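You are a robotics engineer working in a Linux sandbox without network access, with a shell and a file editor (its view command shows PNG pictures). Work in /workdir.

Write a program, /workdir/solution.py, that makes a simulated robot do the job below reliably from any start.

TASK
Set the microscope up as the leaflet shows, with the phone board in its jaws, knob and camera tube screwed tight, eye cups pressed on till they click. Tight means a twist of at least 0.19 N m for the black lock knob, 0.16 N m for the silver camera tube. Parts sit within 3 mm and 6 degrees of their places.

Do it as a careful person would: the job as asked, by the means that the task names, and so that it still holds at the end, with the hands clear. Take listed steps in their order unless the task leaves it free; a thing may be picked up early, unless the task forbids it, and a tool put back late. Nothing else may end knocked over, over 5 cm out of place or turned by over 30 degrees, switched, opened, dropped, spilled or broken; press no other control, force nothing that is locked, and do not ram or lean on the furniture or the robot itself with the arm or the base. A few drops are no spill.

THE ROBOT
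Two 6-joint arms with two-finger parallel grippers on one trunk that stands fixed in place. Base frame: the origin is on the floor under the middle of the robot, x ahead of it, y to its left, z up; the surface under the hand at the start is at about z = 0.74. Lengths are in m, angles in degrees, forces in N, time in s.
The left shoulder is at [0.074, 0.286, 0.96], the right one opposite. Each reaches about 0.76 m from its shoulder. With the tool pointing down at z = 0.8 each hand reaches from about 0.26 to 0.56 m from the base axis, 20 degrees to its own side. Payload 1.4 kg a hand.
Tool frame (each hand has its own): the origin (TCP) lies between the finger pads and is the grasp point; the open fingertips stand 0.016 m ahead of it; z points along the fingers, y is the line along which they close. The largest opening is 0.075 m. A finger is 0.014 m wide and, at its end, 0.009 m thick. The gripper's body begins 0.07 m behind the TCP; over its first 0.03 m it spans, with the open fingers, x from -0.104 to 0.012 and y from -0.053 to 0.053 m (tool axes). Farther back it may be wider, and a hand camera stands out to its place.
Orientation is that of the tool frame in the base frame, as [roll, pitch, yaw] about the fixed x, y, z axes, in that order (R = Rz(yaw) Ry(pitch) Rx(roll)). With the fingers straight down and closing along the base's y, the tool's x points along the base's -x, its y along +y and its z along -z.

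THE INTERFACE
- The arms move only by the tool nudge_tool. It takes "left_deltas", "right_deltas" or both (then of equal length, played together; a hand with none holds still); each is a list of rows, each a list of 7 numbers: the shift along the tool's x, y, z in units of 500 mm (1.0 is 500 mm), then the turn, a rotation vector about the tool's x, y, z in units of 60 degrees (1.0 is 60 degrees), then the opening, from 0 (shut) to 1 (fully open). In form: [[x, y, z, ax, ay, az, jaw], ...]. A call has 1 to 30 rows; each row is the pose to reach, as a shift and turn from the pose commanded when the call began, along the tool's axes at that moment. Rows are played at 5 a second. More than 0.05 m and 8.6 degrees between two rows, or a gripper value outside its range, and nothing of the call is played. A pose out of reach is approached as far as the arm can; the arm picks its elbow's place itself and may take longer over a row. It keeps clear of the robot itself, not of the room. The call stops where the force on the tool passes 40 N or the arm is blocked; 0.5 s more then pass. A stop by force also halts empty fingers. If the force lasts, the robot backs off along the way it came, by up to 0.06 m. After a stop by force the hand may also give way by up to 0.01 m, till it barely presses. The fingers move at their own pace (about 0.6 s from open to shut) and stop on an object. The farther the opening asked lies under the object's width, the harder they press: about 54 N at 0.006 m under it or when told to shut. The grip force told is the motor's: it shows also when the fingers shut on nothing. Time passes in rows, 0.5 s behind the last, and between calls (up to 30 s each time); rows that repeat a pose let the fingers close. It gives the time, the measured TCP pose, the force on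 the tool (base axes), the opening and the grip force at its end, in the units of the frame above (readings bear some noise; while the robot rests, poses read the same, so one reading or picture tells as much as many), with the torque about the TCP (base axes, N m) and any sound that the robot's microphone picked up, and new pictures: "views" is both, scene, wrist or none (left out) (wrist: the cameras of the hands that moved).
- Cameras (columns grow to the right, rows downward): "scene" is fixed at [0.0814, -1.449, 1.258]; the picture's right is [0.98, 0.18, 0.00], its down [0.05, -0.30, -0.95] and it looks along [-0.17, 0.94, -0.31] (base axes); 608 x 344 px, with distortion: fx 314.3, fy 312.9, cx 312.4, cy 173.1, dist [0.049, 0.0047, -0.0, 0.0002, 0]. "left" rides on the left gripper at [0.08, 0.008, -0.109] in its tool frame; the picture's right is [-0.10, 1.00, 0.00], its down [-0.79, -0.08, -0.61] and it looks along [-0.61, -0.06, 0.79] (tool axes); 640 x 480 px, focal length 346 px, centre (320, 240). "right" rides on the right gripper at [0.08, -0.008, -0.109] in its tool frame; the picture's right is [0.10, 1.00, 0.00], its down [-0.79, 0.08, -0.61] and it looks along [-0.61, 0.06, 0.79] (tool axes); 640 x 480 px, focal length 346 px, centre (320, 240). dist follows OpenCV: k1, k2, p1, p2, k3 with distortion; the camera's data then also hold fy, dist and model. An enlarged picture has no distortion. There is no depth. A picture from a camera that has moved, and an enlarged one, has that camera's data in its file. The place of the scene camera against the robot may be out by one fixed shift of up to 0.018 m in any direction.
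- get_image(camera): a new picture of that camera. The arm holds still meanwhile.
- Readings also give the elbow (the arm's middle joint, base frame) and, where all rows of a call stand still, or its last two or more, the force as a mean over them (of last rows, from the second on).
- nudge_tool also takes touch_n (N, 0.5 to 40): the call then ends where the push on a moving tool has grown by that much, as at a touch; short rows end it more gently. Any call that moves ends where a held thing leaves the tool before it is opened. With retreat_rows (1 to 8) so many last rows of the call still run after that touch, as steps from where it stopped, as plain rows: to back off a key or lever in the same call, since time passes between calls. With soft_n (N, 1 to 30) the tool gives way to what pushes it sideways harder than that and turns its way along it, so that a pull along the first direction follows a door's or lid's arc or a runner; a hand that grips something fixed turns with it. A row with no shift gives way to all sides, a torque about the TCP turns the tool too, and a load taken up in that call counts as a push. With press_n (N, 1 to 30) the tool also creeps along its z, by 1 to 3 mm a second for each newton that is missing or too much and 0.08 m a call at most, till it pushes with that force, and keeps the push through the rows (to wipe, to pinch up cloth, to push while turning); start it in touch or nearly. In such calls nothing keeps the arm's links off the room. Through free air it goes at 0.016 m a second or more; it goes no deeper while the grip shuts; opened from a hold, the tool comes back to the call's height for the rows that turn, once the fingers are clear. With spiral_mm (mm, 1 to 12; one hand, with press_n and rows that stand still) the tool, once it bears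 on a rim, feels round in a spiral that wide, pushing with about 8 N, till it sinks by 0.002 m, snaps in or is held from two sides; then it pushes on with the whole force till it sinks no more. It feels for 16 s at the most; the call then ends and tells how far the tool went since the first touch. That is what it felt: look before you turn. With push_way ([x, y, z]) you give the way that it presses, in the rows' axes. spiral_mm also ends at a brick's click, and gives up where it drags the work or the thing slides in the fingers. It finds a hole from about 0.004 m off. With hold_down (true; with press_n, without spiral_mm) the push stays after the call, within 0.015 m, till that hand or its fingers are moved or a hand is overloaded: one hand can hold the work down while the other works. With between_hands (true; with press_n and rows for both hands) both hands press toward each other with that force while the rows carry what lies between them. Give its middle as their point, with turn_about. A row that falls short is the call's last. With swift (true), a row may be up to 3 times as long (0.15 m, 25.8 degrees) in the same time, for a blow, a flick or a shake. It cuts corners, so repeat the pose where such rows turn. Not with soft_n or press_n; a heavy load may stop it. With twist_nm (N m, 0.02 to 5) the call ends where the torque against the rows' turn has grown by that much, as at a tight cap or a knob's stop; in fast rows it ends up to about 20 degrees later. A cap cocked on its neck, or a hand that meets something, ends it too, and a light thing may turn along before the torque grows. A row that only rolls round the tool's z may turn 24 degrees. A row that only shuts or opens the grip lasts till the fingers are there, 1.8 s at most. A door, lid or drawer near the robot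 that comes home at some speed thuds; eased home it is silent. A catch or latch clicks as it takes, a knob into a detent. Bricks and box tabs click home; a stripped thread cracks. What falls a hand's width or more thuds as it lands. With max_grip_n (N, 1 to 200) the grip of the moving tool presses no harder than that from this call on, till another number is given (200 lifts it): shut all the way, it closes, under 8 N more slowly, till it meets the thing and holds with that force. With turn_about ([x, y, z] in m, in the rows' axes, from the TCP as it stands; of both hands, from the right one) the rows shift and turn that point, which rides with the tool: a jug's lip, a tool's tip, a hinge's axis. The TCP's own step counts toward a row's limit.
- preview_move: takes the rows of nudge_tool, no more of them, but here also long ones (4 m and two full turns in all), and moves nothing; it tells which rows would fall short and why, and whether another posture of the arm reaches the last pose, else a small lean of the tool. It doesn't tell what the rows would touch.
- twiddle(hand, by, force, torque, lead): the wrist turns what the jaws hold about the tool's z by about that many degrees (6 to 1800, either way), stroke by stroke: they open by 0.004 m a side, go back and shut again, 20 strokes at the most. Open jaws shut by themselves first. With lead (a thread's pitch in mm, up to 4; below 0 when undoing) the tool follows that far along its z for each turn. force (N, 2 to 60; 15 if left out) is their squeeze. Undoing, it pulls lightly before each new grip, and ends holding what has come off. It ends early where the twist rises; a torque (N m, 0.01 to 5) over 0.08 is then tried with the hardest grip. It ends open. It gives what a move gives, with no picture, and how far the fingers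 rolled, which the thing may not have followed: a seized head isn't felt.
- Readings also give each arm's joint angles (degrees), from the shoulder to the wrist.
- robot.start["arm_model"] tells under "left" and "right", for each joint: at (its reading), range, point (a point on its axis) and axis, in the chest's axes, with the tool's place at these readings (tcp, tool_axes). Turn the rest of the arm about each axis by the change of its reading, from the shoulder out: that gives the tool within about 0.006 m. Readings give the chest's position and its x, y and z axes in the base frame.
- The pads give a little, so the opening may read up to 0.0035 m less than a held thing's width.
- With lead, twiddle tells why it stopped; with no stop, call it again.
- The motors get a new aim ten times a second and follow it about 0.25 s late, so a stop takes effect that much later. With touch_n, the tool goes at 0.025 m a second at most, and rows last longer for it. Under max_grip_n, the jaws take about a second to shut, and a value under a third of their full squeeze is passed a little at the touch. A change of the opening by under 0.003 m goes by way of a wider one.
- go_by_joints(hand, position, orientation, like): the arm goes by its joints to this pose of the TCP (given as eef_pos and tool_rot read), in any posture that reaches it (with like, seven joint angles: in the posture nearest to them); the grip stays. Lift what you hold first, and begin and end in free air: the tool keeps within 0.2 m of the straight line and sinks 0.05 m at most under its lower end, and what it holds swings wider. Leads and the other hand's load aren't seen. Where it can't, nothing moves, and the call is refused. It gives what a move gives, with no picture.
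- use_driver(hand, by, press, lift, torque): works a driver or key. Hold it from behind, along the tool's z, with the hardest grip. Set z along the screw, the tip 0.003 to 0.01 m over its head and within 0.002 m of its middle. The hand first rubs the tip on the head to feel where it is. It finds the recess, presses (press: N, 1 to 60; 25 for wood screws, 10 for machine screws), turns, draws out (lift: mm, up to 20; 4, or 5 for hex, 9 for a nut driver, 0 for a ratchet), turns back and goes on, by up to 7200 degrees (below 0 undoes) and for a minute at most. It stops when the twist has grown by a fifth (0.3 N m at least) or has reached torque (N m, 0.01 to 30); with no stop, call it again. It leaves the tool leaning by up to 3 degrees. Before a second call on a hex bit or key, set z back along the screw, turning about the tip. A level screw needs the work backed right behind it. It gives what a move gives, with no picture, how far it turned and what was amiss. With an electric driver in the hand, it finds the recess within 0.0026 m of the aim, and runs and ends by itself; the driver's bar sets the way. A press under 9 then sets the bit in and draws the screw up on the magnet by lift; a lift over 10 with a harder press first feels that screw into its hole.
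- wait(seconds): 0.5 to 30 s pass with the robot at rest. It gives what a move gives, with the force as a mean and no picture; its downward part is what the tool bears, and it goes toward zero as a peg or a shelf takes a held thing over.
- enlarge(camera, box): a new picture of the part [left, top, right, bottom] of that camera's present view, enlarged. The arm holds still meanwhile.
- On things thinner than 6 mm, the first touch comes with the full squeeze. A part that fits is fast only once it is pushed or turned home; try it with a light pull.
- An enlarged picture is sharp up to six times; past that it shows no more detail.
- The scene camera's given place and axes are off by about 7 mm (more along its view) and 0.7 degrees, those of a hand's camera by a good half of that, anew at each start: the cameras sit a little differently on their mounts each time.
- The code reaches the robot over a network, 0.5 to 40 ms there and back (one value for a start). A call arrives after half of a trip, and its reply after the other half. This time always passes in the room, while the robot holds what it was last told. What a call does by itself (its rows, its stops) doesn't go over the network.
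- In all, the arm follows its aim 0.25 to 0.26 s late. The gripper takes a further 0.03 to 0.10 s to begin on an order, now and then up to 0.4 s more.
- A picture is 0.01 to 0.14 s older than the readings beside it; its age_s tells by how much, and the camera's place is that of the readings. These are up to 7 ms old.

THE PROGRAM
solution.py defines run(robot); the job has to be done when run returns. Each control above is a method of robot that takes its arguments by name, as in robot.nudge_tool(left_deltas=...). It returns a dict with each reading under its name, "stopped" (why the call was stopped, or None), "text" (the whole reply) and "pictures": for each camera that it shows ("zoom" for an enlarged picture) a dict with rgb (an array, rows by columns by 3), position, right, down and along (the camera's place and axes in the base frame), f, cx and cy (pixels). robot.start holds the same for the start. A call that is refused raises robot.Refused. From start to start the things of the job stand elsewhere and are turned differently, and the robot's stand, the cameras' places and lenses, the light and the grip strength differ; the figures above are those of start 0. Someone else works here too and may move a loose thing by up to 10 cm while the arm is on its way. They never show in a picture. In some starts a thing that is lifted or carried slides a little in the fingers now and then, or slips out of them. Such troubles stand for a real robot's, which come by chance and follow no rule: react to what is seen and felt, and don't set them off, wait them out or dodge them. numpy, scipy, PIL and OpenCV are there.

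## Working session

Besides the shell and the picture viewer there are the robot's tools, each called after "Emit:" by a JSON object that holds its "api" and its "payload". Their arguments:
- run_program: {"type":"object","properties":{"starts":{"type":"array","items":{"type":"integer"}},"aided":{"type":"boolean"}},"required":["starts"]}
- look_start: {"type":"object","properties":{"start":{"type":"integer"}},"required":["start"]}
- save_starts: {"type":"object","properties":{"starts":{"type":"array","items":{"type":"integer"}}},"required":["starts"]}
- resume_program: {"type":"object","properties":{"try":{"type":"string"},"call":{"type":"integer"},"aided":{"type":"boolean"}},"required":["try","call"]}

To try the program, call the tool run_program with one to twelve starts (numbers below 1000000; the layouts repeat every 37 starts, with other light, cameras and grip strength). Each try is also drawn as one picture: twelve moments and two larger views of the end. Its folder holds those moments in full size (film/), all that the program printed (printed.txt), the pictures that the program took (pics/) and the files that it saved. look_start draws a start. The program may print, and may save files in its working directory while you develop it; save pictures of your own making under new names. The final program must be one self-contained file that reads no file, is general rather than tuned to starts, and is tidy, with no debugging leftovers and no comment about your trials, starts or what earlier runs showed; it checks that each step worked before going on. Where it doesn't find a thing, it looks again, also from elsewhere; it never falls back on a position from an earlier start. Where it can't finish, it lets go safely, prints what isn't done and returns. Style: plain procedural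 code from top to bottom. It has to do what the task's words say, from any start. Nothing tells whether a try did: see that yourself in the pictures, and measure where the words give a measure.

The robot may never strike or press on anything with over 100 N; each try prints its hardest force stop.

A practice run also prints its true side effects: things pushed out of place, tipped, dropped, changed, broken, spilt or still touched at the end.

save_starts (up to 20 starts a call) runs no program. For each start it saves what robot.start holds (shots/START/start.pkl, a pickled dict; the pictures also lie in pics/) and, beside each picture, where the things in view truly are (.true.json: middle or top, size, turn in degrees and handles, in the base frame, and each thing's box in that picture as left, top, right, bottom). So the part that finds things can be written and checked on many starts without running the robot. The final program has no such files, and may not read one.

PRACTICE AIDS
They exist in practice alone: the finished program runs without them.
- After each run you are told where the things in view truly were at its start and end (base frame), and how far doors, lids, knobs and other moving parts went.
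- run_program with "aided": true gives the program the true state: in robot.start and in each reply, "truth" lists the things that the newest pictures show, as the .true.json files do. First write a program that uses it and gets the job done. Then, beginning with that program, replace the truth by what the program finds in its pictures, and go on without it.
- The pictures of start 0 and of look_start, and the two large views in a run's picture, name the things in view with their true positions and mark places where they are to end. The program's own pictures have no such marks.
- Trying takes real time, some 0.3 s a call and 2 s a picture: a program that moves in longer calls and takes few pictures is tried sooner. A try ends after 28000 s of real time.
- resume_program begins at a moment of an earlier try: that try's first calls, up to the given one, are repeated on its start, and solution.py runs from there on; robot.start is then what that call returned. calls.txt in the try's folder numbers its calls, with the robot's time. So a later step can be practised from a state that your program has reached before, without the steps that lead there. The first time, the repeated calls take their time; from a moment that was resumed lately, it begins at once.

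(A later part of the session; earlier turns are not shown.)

```bash
cd /workdir && ls -la . src dev tmp | head -120 && wc -l src/*.py
```

```text
.:
total 44
drwxr-xr-x  9 agent agent 4096 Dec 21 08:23 .
drwxr-xr-x 22 root  root  4096 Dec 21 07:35 ..
drwxr-xr-x  3 agent agent 4096 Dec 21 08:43 dev
drwxr-xr-x  2 agent agent 4096 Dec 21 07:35 pics
drwxr-xr-x 29 agent agent 4096 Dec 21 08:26 runs
drwxr-xr-x 22 agent agent 4096 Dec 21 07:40 shots
-rw-r--r--  1 agent agent 2902 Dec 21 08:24 solution.py
drwxr-xr-x  2 agent agent 4096 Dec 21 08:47 src
drwxr-xr-x  3 agent agent 4096 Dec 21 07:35 start0
drwxr-xr-x  2 agent agent 4096 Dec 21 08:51 tmp

dev:
total 72
drwxr-xr-x 3 agent agent 4096 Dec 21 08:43 .
drwxr-xr-x 9 agent agent 4096 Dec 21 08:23 ..
drwxr-xr-x 2 agent agent 4096 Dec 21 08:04 __pycache__
-rw-r--r-- 1 agent agent 1706 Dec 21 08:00 c1.py
-rw-r--r-- 1 agent agent 2067 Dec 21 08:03 c2.py
-rw-r--r-- 1 agent agent  899 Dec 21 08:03 c3.py
-rw-r--r-- 1 agent agent  816 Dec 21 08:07 c4.py
-rw-r--r-- 1 agent agent 3134 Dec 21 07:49 k.py
-rw-r--r-- 1 agent agent 1609 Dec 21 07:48 kin0.py
-rw-r--r-- 1 agent agent 1859 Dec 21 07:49 lay.py
-rw-r--r-- 1 agent agent 4084 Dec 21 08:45 lib.py
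-rw-r--r-- 1 agent agent 1943 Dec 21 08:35 m1.py
-rw-r--r-- 1 agent agent 6889 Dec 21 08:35 m2.py
-rw-r--r-- 1 agent agent 3884 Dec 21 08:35 m3.py
-rw-r--r-- 1 agent agent 2848 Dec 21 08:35 meas.py
-rw-r--r-- 1 agent agent  990 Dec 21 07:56 sheet.py
-rw-r--r-- 1 agent agent 2927 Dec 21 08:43 survey0.py

src:
total 76
drwxr-xr-x 2 agent agent  4096 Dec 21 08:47 .
drwxr-xr-x 9 agent agent  4096 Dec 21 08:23 ..
-rw-r--r-- 1 agent agent  5937 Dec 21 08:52 10_math.py
-rw-r--r-- 1 agent agent  6045 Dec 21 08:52 20_mesh.py
-rw-r--r-- 1 agent agent  5085 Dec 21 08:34 30_parts.py
-rw-r--r-- 1 agent agent  3572 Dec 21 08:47 35_kinds.py
-rw-r--r-- 1 agent agent 11127 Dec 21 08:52 40_fit.py
-rw-r--r-- 1 agent agent  8831 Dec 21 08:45 50_world.py
-rw-r--r-- 1 agent agent 13636 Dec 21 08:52 60_search.py

tmp:
total 13132
drwxr-xr-x 2 agent agent    4096 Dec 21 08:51 .
drwxr-xr-x 9 agent agent    4096 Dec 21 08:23 ..
-rw-r--r-- 1 agent agent  814854 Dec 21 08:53 a.png
-rw-r--r-- 1 agent agent 3022837 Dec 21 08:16 a_small.png
-rw-r--r-- 1 agent agent  687608 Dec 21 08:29 b.png
-rw-r--r-- 1 agent agent   46139 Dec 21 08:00 cal.pkl
-rw-r--r-- 1 agent agent    1596 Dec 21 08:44 cal_012_start0.pkl
-rw-r--r-- 1 agent agent    1596 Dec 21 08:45 cal_012_start14.pkl
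-rw-r--r-- 1 agent agent    1596 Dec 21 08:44 cal_012_start2.pkl
-rw-r--r-- 1 agent agent    1596 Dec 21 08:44 cal_012_start5.pkl
-rw-r--r-- 1 agent agent   41911 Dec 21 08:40 cams.pkl
-rw-r--r-- 1 agent agent    3002 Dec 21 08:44 cams_012_start0.pkl
-rw-r--r-- 1 agent agent    2682 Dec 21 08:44 cams_012_start14.pkl
-rw-r--r-- 1 agent agent    3002 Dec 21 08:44 cams_012_start2.pkl
-rw-r--r-- 1 agent agent    3162 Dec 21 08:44 cams_012_start5.pkl
-rw-r--r-- 1 agent agent     567 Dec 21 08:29 fing.pkl
-rw-r--r-- 1 agent agent     567 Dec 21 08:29 fing2.pkl
-rw-r--r-- 1 agent agent   13492 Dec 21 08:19 geo.pkl
-rw-r--r-- 1 agent agent 3884254 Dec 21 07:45 leaf.png
-rw-r--r-- 1 agent agent 2957378 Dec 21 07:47 leaf2.png
-rw-r--r-- 1 agent agent 1855012 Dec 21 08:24 log.pkl
-rw-r--r-- 1 agent agent   46594 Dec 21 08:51 p
-rw-r--r-- 1 agent agent    1405 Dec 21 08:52 t.py
-rw-r--r-- 1 agent agent    1600 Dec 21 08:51 t2.py
  162 src/10_math.py
  111 src/20_mesh.py
  117 src/30_parts.py
   82 src/35_kinds.py
  206 src/40_fit.py
  195 src/50_world.py
  227 src/60_search.py
 1100 total
```

```bash
cd /workdir && cat src/10_math.py src/20_mesh.py
```

```text
import functools

import cv2
import numpy as np
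from scipy.spatial import ConvexHull
from scipy.spatial.transform import Rotation

# ----------------------------------------------------------------------------------------------
# Poses (4 x 4 matrices, metres) and the arms' kinematics (degrees)
# ----------------------------------------------------------------------------------------------

MM = 0.001
TABLE = 0.74
UP = np.array([0.0, 0.0, 1.0])
HANDS = ("left", "right")
SIDE = {"left": 1, "right": -1}
JOINT_LOW = np.array([-100.0, -88.0, 26.0, -88.0, 20.0, -118.0])
JOINT_HIGH = np.array([100.0, 118.0, 175.0, 88.0, 160.0, 118.0])
UPPER_ARM, FOREARM, WRIST_LINK = 0.264, np.array([0.245, 0.0, 0.06]), 0.074
WRIST_TO_TCP = np.array([0.1663, 0.0, -0.044])


def norm(v):
    return np.sqrt(np.einsum("...i,...i", v, v))


def unit(v):
    v = np.asarray(v, float)
    return v / np.maximum(norm(v), 1e-12)[..., None]


def pose(rotation=None, place=(0, 0, 0)):
    place = np.asarray(place, float)
    m = np.zeros(np.broadcast_shapes(place.shape[:-1], np.shape(rotation)[:-2]) + (4, 4))
    m[..., :3, :3] = np.eye(3) if rotation is None else rotation
    m[..., :3, 3] = place
    m[..., 3, 3] = 1
    return m


def shift(x=0.0, y=0.0, z=0.0):
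    return pose(None, np.stack(np.broadcast_arrays(x, y, z), -1))


def mm(x=0.0, y=0.0, z=0.0):
    return shift(x * MM, y * MM, z * MM)


def crosser(v):
    return np.array([[0, -v[2], v[1]], [v[2], 0, -v[0]], [-v[1], v[0], 0]])


def turn(axis, degrees):
    k = crosser(np.eye(3)["xyz".index(axis)] if isinstance(axis, str) else unit(axis))
    a = np.radians(degrees)[..., None, None]
    return pose(np.eye(3) + np.sin(a) * k + (1 - np.cos(a)) * (k @ k))


def inverse(m):
    back = np.swapaxes(m[..., :3, :3], -1, -2)
    return pose(back, -(back @ m[..., :3, 3:])[..., 0])


def apply(m, points):
    """Points as one pose, or each of many poses, carries them."""
    place = m[..., :3, 3]
    return np.asarray(points, float) @ np.swapaxes(m[..., :3, :3], -1, -2) + \
        (place[..., None, :] if np.ndim(points) > 1 else place)


def from_twist(twist):
    return pose(cv2.Rodrigues(np.array(twist[3:], float))[0], twist[:3])


def to_twist(m):
    return np.r_[m[:3, 3], Rotation.from_matrix(m[:3, :3]).as_rotvec()]


def adjoint(m):
    """Turns a small motion in the axes of a pose into the same motion in the axes around it."""
    a = np.zeros((6, 6))
    a[:3, :3] = a[3:, 3:] = m[:3, :3]
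    a[:3, 3:] = crosser(m[:3, 3]) @ m[:3, :3]
    return a


def angle_of(m):
    return np.degrees(np.arccos(np.clip((m[..., 0, 0] + m[..., 1, 1] + m[..., 2, 2] - 1) / 2, -1, 1)))


def angle_between(a, b):
    return np.degrees(np.arccos(np.clip((unit(a) * unit(b)).sum(-1), -1, 1)))


def heading(m):
    return np.degrees(np.arctan2(m[1, 0], m[0, 0]))


def shoulder_of(hand):
    return shift(0.06, 0.3 * SIDE[hand], 0.96)


def link_frames(hand, q):
    """The frames of the six links and of the tool, for one or many sets of joint angles."""
    s, q = SIDE[hand], np.moveaxis(np.asarray(q, float), -1, 0)
    steps = (shoulder_of(hand) @ turn("z", -s * q[0]),
             shift(0.02) @ turn("y", q[1]),
             shift(z=UPPER_ARM) @ turn("y", q[2] - 90),
             shift(*FOREARM) @ turn("y", q[3]),
             shift(WRIST_LINK) @ turn("z", s * (q[4] - 90)),
             turn("x", -s * q[5]),
             shift(*WRIST_TO_TCP) @ turn("y", 90))
    frames = [steps[0]]
    for step in steps[1:]:
        frames.append(frames[-1] @ step)
    return frames


def forward(hand, q):
    return link_frames(hand, q)[-1]


def joint_motions(hand, q):
    """The motion that a radian of each joint gives, as columns in the base frame, and the links' frames."""
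    s, f = SIDE[hand], np.array(link_frames(hand, q))
    axes = np.array([-s * f[0, :3, 2], f[1, :3, 1], f[2, :3, 1], f[3, :3, 1], s * f[4, :3, 2], -s * f[5, :3, 0]])
    return np.c_[np.cross(f[:6, :3, 3], axes), axes].T, f


def weight_torques(hand, q, load=0.0):
    """The torques (N m) that the arm's own weight and a load (kg) in the hand put on the joints."""
    motions, f = joint_motions(hand, q)
    masses = ((1, 1.4, f[1:3, :3, 3].mean(0)), (2, 1.0, f[2:4, :3, 3].mean(0)), (3, 0.5, f[4, :3, 3]),
              (5, 0.9, apply(f[6], [-0.04, 0, -0.1])), (5, load, f[6, :3, 3]))
    return sum((np.arange(6) <= last) * (np.r_[-UP, np.cross(at, -UP)] @ motions) * 9.81 * kg for last, kg, at in masses)


def joints_for(hand, tools):
    """Joint angles for one or many tool poses; a pose out of reach gives a straight elbow."""
    s = SIDE[hand]
    rot = tools[..., :3, :3]
    wrist = tools[..., :3, 3] + rot @ [WRIST_TO_TCP[2], 0, -WRIST_TO_TCP[0]] - shoulder_of(hand)[:3, 3]
    swing = np.arctan2(wrist[..., 1], wrist[..., 0])
    cos, sin = np.cos(swing)[..., None], np.sin(swing)[..., None]
    out = cos * rot[..., 0, :] + sin * rot[..., 1, :]
    across = cos * rot[..., 1, :] - sin * rot[..., 0, :]
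    yaw = np.arcsin(np.clip(across[..., 2], -1, 1))
    pitch = (np.arctan2(-rot[..., 2, 2], out[..., 2]) + np.pi / 2) % (2 * np.pi) - np.pi / 2
    roll = np.arctan2(across[..., 0], across[..., 1])
    r = np.hypot(wrist[..., 0], wrist[..., 1]) - 0.02 - WRIST_LINK * np.cos(pitch)
    h = wrist[..., 2] + WRIST_LINK * np.sin(pitch)
    d, a, b = np.maximum(np.hypot(r, h), 1e-3), UPPER_ARM, norm(FOREARM)
    bend = np.arccos(np.clip((d * d - a * a - b * b) / (2 * a * b), -1, 1))
    shoulder = np.arctan2(r, h) - np.arccos(np.clip((a * a + d * d - b * b) / (2 * a * d), -1, 1))
    elbow = bend + np.arctan2(FOREARM[2], FOREARM[0])
    return np.degrees(np.stack([-s * swing, shoulder, elbow, pitch - shoulder - elbow + np.pi / 2,
                                np.pi / 2 + s * yaw, -s * roll], -1))


def slack_of(q):
    """How many degrees joint angles keep from the arm's limits and from its stretched postures."""
    return np.minimum(q - JOINT_LOW, JOINT_HIGH - q).min(-1)


# ----------------------------------------------------------------------------------------------
# Shapes: every thing is a few lofts of quadrilaterals, given in millimetres
# ----------------------------------------------------------------------------------------------

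COLOURS = {
    "table": (200, 200, 196), "white": (195, 195, 188), "silver": (155, 155, 153), "steel": (110, 110, 107),
    "black": (30, 30, 31), "rubber": (52, 54, 55), "foam": (72, 73, 76), "hand": (42, 42, 42),
    "hole": (85, 85, 82), "blue": (45, 68, 113), "yellow": (168, 130, 14), "red": (135, 42, 38),
    "brown": (131, 66, 37), "green": (38, 76, 46), "beige": (138, 135, 105), "print": (60, 68, 98),
    "card": (140, 112, 75), "slate": (62, 68, 73),
}
PAINT = {name: index for index, name in enumerate(COLOURS)}
PALETTE = np.array(list(COLOURS.values()), float)


def loft(rings, paints, at=None, solid=None):
    """A skin through rings of points. The rings run anticlockwise and follow the outline upward outside."""
    rings = np.array(rings, float) * MM
    at = np.eye(4) if at is None else at
    paints = [paints] * (len(rings) - 1) if isinstance(paints, str) else paints
    return {"rings": apply(at, rings), "paints": [PAINT[p] for p in paints], "solid": solid and (at, *solid)}


def lathe(outline, paints, at=None, sides=28):
    """A round piece from its outline of (radius, height)."""
    a = np.arange(sides) * 2 * np.pi / sides
    rings = [np.c_[r * np.cos(a), r * np.sin(a), np.full(sides, z)] for r, z in outline]
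    r, z = np.array(outline, float).T * MM
    return loft(rings, paints, at, ("round", np.array([r.max(), r.max()]), z.min(), z.max()))


def prism(outline, paints, at=None, corner=0.0, steps=4):
    """A square-cut piece from its outline of (half width, half depth, height), with rounded corners if asked."""
    widest = max(o[0] for o in outline)
    rings = []
    for hx, hy, z in outline:
        r = max(corner - (widest - hx), 0.0)
        ring = []
        for k, (sx, sy) in enumerate(((1, 1), (-1, 1), (-1, -1), (1, -1))):
            for a in np.radians(90 * k + np.linspace(0, 90, steps + 1 if corner else 1)):
                ring.append((sx * (hx - r) + r * np.cos(a), sy * (hy - r) + r * np.sin(a), z))
        rings.append(ring)
    hx, hy, z = np.array(outline, float).T * MM
    return loft(rings, paints, at, ("square", np.array([hx.max(), hy.max()]), z.min(), z.max()))


def block(hx, hy, low, high, paint, at=None, bevel=0.0, corner=0.0, steps=4):
    side = [(hx, hy, low), (hx, hy, high)]
    if bevel:
        side = [(hx - bevel, hy - bevel, low), (hx, hy, low + bevel), (hx, hy, high - bevel),
                (hx - bevel, hy - bevel, high)]
    return prism([(0, 0, low)] + side + [(0, 0, high)], paint, at, corner, steps)


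def drum(r, low, high, paint, at=None, bevel=0.0, sides=28):
    side = [(r - bevel, low), (r, low + bevel), (r, high - bevel), (r - bevel, high)] if bevel else [(r, low), (r, high)]
    return lathe([(0, low)] + side + [(0, high)], paint, at, sides)


def collar(hx, hy, wall, low, high, lead, deep, paint, at=None):
    """A square socket whose mouth widens by lead over the last deep millimetres."""
    ix, iy = hx - wall, hy - wall
    return prism([(ix, iy, low), (hx, hy, low), (hx, hy, high), (ix + lead, iy + lead, high),
                  (ix, iy, high - deep), (ix, iy, low)], paint, at)


def patch(hx, hy, z, paint, at=None, sides=0):
    """A flat mark, or the mouth of a hole, on a face."""
    flat = lathe([(hx, z + 0.02), (0, z + 0.02)], paint, at, sides) if sides else \
        prism([(hx, hy, z + 0.02), (0, 0, z + 0.02)], paint, at)
    return dict(flat, solid=None)


def build(pieces):
    """Faces, edges, surface points and plain solids of a thing."""
    points, faces, paints, edges, sides = [], [], [], [], []
    for piece in pieces:
        count, n = piece["rings"].shape[:2]
        first_point, first_face = sum(map(len, points)), sum(map(len, faces))
        points.append(piece["rings"].reshape(-1, 3))
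        here = first_point + np.arange(count * n).reshape(count, n)
        ahead = np.roll(here, -1, 1)
        band = first_face + np.arange((count - 1) * n).reshape(count - 1, n)
        faces.append(np.stack([here[:-1], ahead[:-1], ahead[1:], here[1:]], -1).reshape(-1, 4))
        paints.append(np.repeat(piece["paints"], n))
        closed = np.allclose(piece["rings"][0], piece["rings"][-1])
        none = np.full((1, n), -1)
        below, above = np.vstack([band[-1:] if closed else none, band]), np.vstack([band, none])
        last = count - closed
        edges += [np.stack([here, ahead], -1)[:last].reshape(-1, 2), np.stack([here[:-1], here[1:]], -1).reshape(-1, 2)]
        sides += [np.stack([below, above], -1)[:last].reshape(-1, 2), np.stack([np.roll(band, 1, 1), band], -1).reshape(-1, 2)]
    points, faces, paints, edges, sides = map(np.concatenate, (points, faces, paints, edges, sides))
    corners = points[faces]
    normals = np.cross(corners[:, 2] - corners[:, 0], corners[:, 3] - corners[:, 1])
    areas, normals = norm(normals) / 2, unit(normals)
    rim = sides.min(1) < 0
    sides[rim] = sides[rim].max(1)[:, None]
    bend = (normals[sides[:, 0]] * normals[sides[:, 1]]).sum(1)
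    sharp = rim | (bend < np.cos(np.radians(25))) | (paints[sides[:, 0]] != paints[sides[:, 1]])
    keep = (norm(points[edges[:, 0]] - points[edges[:, 1]]) > 1e-6) & (sharp | (bend < 0.9999))
    low, high = points.min(0), points.max(0)
    rng = np.random.default_rng(0)
    picked = rng.choice(len(faces), 400, p=areas / areas.sum())
    s, t = rng.random((2, 400, 1))
    c = corners[picked]
    skin = (c[:, 0] * (1 - s) + c[:, 1] * s) * (1 - t) + (c[:, 3] * (1 - s) + c[:, 2] * s) * t
    return {"points": points, "faces": faces, "normals": normals, "paints": paints, "edges": edges[keep],
            "sides": sides[keep], "sharp": sharp[keep], "middle": (low + high) / 2, "radius": norm(high - low) / 2,
            "skin": skin, "skin_faces": picked, "solids": [p["solid"] for p in pieces if p["solid"]]}
```

```bash
cd /workdir && cat src/30_parts.py src/35_kinds.py
```

```text
FINGER = ((-64, -75, 20), (-45.8, -57.5, 19.7), (-10.1, -29.4, 6.6), (4.4, -17.5, 4.6), (16.3, -4.4, 2.7))


def extrude(profile, low, high, paint, at):
    """A profile in x and z, drawn out along y."""
    middle = np.mean(profile, 0)
    rings = [[(*middle, -high)] * len(profile), [(*p, -high) for p in profile],
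             [(*p, -low) for p in profile], [(*middle, -low)] * len(profile)]
    return loft(rings, paint, at @ turn("x", 90))


def base_pieces():
    pieces = [block(95, 103.5, 0, 20, "blue", bevel=1.8, corner=14),
              collar(23.1, 20.1, 7.7, 20, 66, 2.5, 2.3, "blue", mm(0, 71.5))]
    for s in (1, -1):
        pieces.append(collar(10.6, 10.6, 4.2, 20, 38, 1.9, 2.2, "black", mm(s * 72, 33.5)))
        for t in (1, -1):
            pieces.append(block(1.85, 5, 20, 24.2, "black", mm(s * 57.45, -33.5 + t * 23.6)))
            pieces.append(block(6.85, 1.85, 20, 24.2, "black", mm(s * 52.45, -33.5 + t * 30.45)))
    return pieces


def plate_pieces():
    return [block(55, 28, 0, 10, "white", corner=2.5, steps=2)] + [patch(4.3, 4.3, 10, "hole", mm(x)) for x in (42, -42)]


def jaw_pieces():
    stop = [(18.5, 18), (23, 18), (23, 23.3), (20.9, 23.3), (18.5, 21)]
    return [block(4, 4, 0, 10, "silver", mm(-3), bevel=0.8), block(10, 23, 9.5, 18, "brown"),
            dict(extrude([(-10, 18), (4, 18), (4, 23.4), (0.5, 27), (-10, 27)], -23, 23, "brown", mm()),
                 solid=block(7, 23, 18, 27, "brown", mm(-3))["solid"]),
            extrude(stop, -10, -4, "brown", turn("z", 90)), extrude(stop, 4, 10, "brown", turn("z", -90))]


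def board_pieces():
    return [block(34.5, 18, 0, 1, "green", corner=1.2, steps=1), block(14.8, 17.2, 1, 4, "beige", mm(-7)),
            block(7, 10, 1, 3, "black", mm(19, 4))]


def lamp_pieces():
    head = mm(0, -29.2, 67.2) @ turn("x", 127.5)
    return [block(6, 6, 0, 18, "silver", bevel=1), block(9, 9, 17, 45.2, "black", bevel=1.4, corner=1.41, steps=1),
            drum(3.5, 45, 66.5, "silver", sides=8), drum(3.5, 0, 18, "silver", mm(z=66.5) @ turn("x", 53), sides=8),
            lathe([(0, -19.7), (5, -19.7), (8, -14.7), (8, 0), (0, 0)], "black", head, 20)]


def column_pieces():
    return [prism([(0, 0, 0), (12.7, 9.7, 0), (15, 12, 2.3), (15, 12, 143.8), (12.7, 9.7, 146), (0, 0, 146)], "silver"),
            drum(4, 146, 153, "steel", sides=16)]


def sleeve_pieces():
    return [collar(23, 20, 7.5, 0, 48, 2.4, 2.2, "black")]


def arm_pieces():
    ring = [(27.5, 0), (35, 0), (35, 19.7), (30.5, 19.7), (27.5, 16.7), (27.5, 0)]
    pieces = [collar(23.1, 20.1, 7.7, 0, 50, 2.5, 2.3, "blue"), lathe(ring, "blue", mm(0, -105), 36),
              block(15, 27, 0, 18.6, "blue", mm(0, -47))]
    for s in (1, -1):
        pieces.append(drum(15.6, 23, 37.2, "black", mm(z=28) @ turn("y", 90 * s), bevel=1, sides=20))
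        pieces.append(block(2.6, 5, 18.6, 29.5, "blue", mm(s * 11.2, -58)))
    return pieces


def knob_pieces():
    return [drum(18.3, 0, 19, "black", bevel=1.6)]


def body_pieces():
    head = mm(0, -41.2, 117.7) @ turn("x", 25)
    pieces = [drum(27, 0, 40, "black", bevel=1.5, sides=36),
              block(28, 37, 39, 89, "yellow", mm(0, 3), bevel=4.6, corner=10.3),
              block(8, 8, 44.8, 53, "yellow", mm(0, 44)), block(46, 15.8, -40.7, -23.5, "yellow", head, corner=15.2),
              drum(12.3, 89, 95.5, "yellow", mm(0, 20)), drum(12.3, 95.5, 97.5, "silver", mm(0, 20)),
              patch(9, 9, 97.5, "black", mm(0, 20), sides=24)]
    for s in (1, -1):
        pieces.append(lathe([(12, -23.5), (15.1, -23.5), (15.1, 0), (13.7, 0), (12, -2), (12, -23.5)],
                            ["steel"] * 4 + ["black"], head @ mm(s * 30)))
        pieces.append(patch(4, 22.2, 28, "blue", mm(0, 3.5, 61.1) @ turn("y", 90 * s)))
    return pieces


def tube_pieces():
    return [lathe([(11.9, 0), (16.9, 0), (16.9, 34), (13.7, 34), (11.9, 31.8), (11.9, 0)], "silver")]


def camera_pieces():
    return [drum(11.5, 0, 21, "silver", bevel=1.5), drum(21, 20, 56, "red", bevel=2.5), patch(14, 14, 56, "black", sides=28)]


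def eyepiece_pieces():
    barrel = [(0, 22), (15, 22), (15, 29.3), (15, 32.7), (15, 45.5), (12, 45.5), (12, 50.7), (10.7, 52), (0, 52)]
    return [drum(11.5, 0, 23, "silver", bevel=2), lathe(barrel, ["black"] * 2 + ["white"] + ["black"] * 5)]


def cup_pieces():
    return [lathe([(12.3, 0), (17, 0), (17, 15), (14.8, 15), (12.3, 12.5), (12.3, 0)], "rubber")]


def finger_pieces(width):
    """The two fingers at this opening, in the tool's frame."""
    pieces = []
    for s in (1, -1):
        rings = []
        for z, back, thick in FINGER:
            inner = width / MM / 2 + 0.0377 * (12.5 - z)
            ring = [(6.2, inner + thick, z), (back, inner + thick, z), (back, inner, z), (6.2, inner, z)]
            rings.append([(x, s * y, z) for x, y, z in ring[::s]])
        pieces.append(loft([[np.mean(rings[0], 0)] * 4] + rings + [[np.mean(rings[-1], 0)] * 4], "hand"))
    return pieces


def palm_pieces():
    return [block(58, 60, -100, -60, "hand", mm(-46)), drum(32, -200, -100, "hand", mm(-44), sides=8)]


# The tray's holes: the kinds that can stand in each, its place, its half sizes and how high such a thing's foot is.
TRAY_HOLES = [(("column",), (0, 85), (15.4, 12.4), 5)] + [(("lamp",), (x, 85), (6.4, 6.4), 5) for x in (-80, 80)] + \
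    [(("eyepiece", "camera"), (x, 0), (11.9, 0), 5) for x in (-80, 0, 80)] + \
    [(("jaw",), (x, -80), (4.3, 4.3), 11.5) for x in (-45, 45)]


def tray_pieces():
    return [block(110, 115, 0, 21, "foam")] + \
        [patch(*half, 21, "black", mm(*at), sides=0 if half[1] else 16) for _, at, half, _ in TRAY_HOLES]


def leaflet_pieces():
    sheet = turn("x", 60) @ mm(z=-4)
    return [block(210, 148.5, 0, 4, "white", sheet @ mm(0, 148.5)), patch(32, 35, 4, "print", sheet @ mm(137.5, 47))] + \
        [patch(31, 0, 4, "print", sheet @ mm(*at) @ np.diag([1, 0.55, 1, 1]), sides=4) for at in ((2, 30), (-159, 215))]


def carton_pieces():
    return [block(150, 90, 0, 170, "card"), patch(125, 55, 90, "white", mm(8, 0, 85) @ turn("x", 90))]


def dispenser_pieces():
    return [block(55, 65, 0, 70, "slate", bevel=2, corner=5, steps=2), block(42, 30, 70, 71, "white", mm(0, -60))]


# For each kind: its pieces, into how many turns about its own z it looks the same, and its mass in kg.
ROUND = 24
KINDS = {
    "base": (base_pieces, 1, 1.5), "tray": (tray_pieces, 1, 0), "leaflet": (leaflet_pieces, 1, 0),
    "carton": (carton_pieces, 1, 0), "dispenser": (dispenser_pieces, 1, 0),
    "plate": (plate_pieces, 2, 0.07), "jaw": (jaw_pieces, 1, 0.02), "board": (board_pieces, 1, 0.01),
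    "lamp": (lamp_pieces, 1, 0.04), "column": (column_pieces, 2, 0.15), "sleeve": (sleeve_pieces, 2, 0.05),
    "arm": (arm_pieces, 1, 0.15), "knob": (knob_pieces, ROUND, 0.03), "body": (body_pieces, 1, 0.3),
    "tube": (tube_pieces, ROUND, 0.03), "camera": (camera_pieces, ROUND, 0.06),
    "eyepiece": (eyepiece_pieces, ROUND, 0.04), "cup": (cup_pieces, ROUND, 0.01),
}
LANDMARKS = set(KINDS) - {"leaflet", "carton", "dispenser"}


@functools.cache
def shape_of(kind):
    return build(KINDS[kind][0]())


@functools.cache
def fingers_at(tenths):
    return build(finger_pieces(tenths * MM / 10))


@functools.cache
def palm_shape():
    return build(palm_pieces())


def likenesses(kind):
    """The turns about its own z that leave a thing looking the same."""
    return turn("z", np.arange(KINDS[kind][1]) * 360 / KINDS[kind][1])


@functools.cache
def rest_poses(kind):
    """The ways in which a thing can lie on a flat surface, the upright one first."""
    shape = shape_of(kind)
    corners = shape["points"][shape["faces"]]
    triangles = np.concatenate([corners[:, [0, 1, 2]], corners[:, [0, 2, 3]]])
    centre = np.average(triangles.sum(1) / 4, 0, np.linalg.det(triangles))
    planes = np.unique(ConvexHull(shape["points"]).equations.round(5), axis=0)
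    heights = -planes[:, :3] @ centre - planes[:, 3]
    downs, rests = [], []
    for k in np.argsort(planes[:, 2] + heights * 1e-3):
        down = unit(planes[k, :3])
        others = planes[angle_between(planes[:, :3], down) > 0.5]
        steady = (others[:, :3] @ (centre + down * heights[k]) + others[:, 3]).max() < 1e-5
        if steady and all(angle_between(likenesses(kind)[:, :3, :3] @ down, old).min() > 12 for old in downs):
            downs.append(down)
            axis = np.cross(down, -UP)
            lying = turn(axis if norm(axis) > 1e-4 else "x", angle_between(down, -UP))
            middle = apply(lying, shape["middle"])
            rests.append(shift(-middle[0], -middle[1], -apply(lying, shape["points"])[:, 2].min()) @ lying)
    return rests
```

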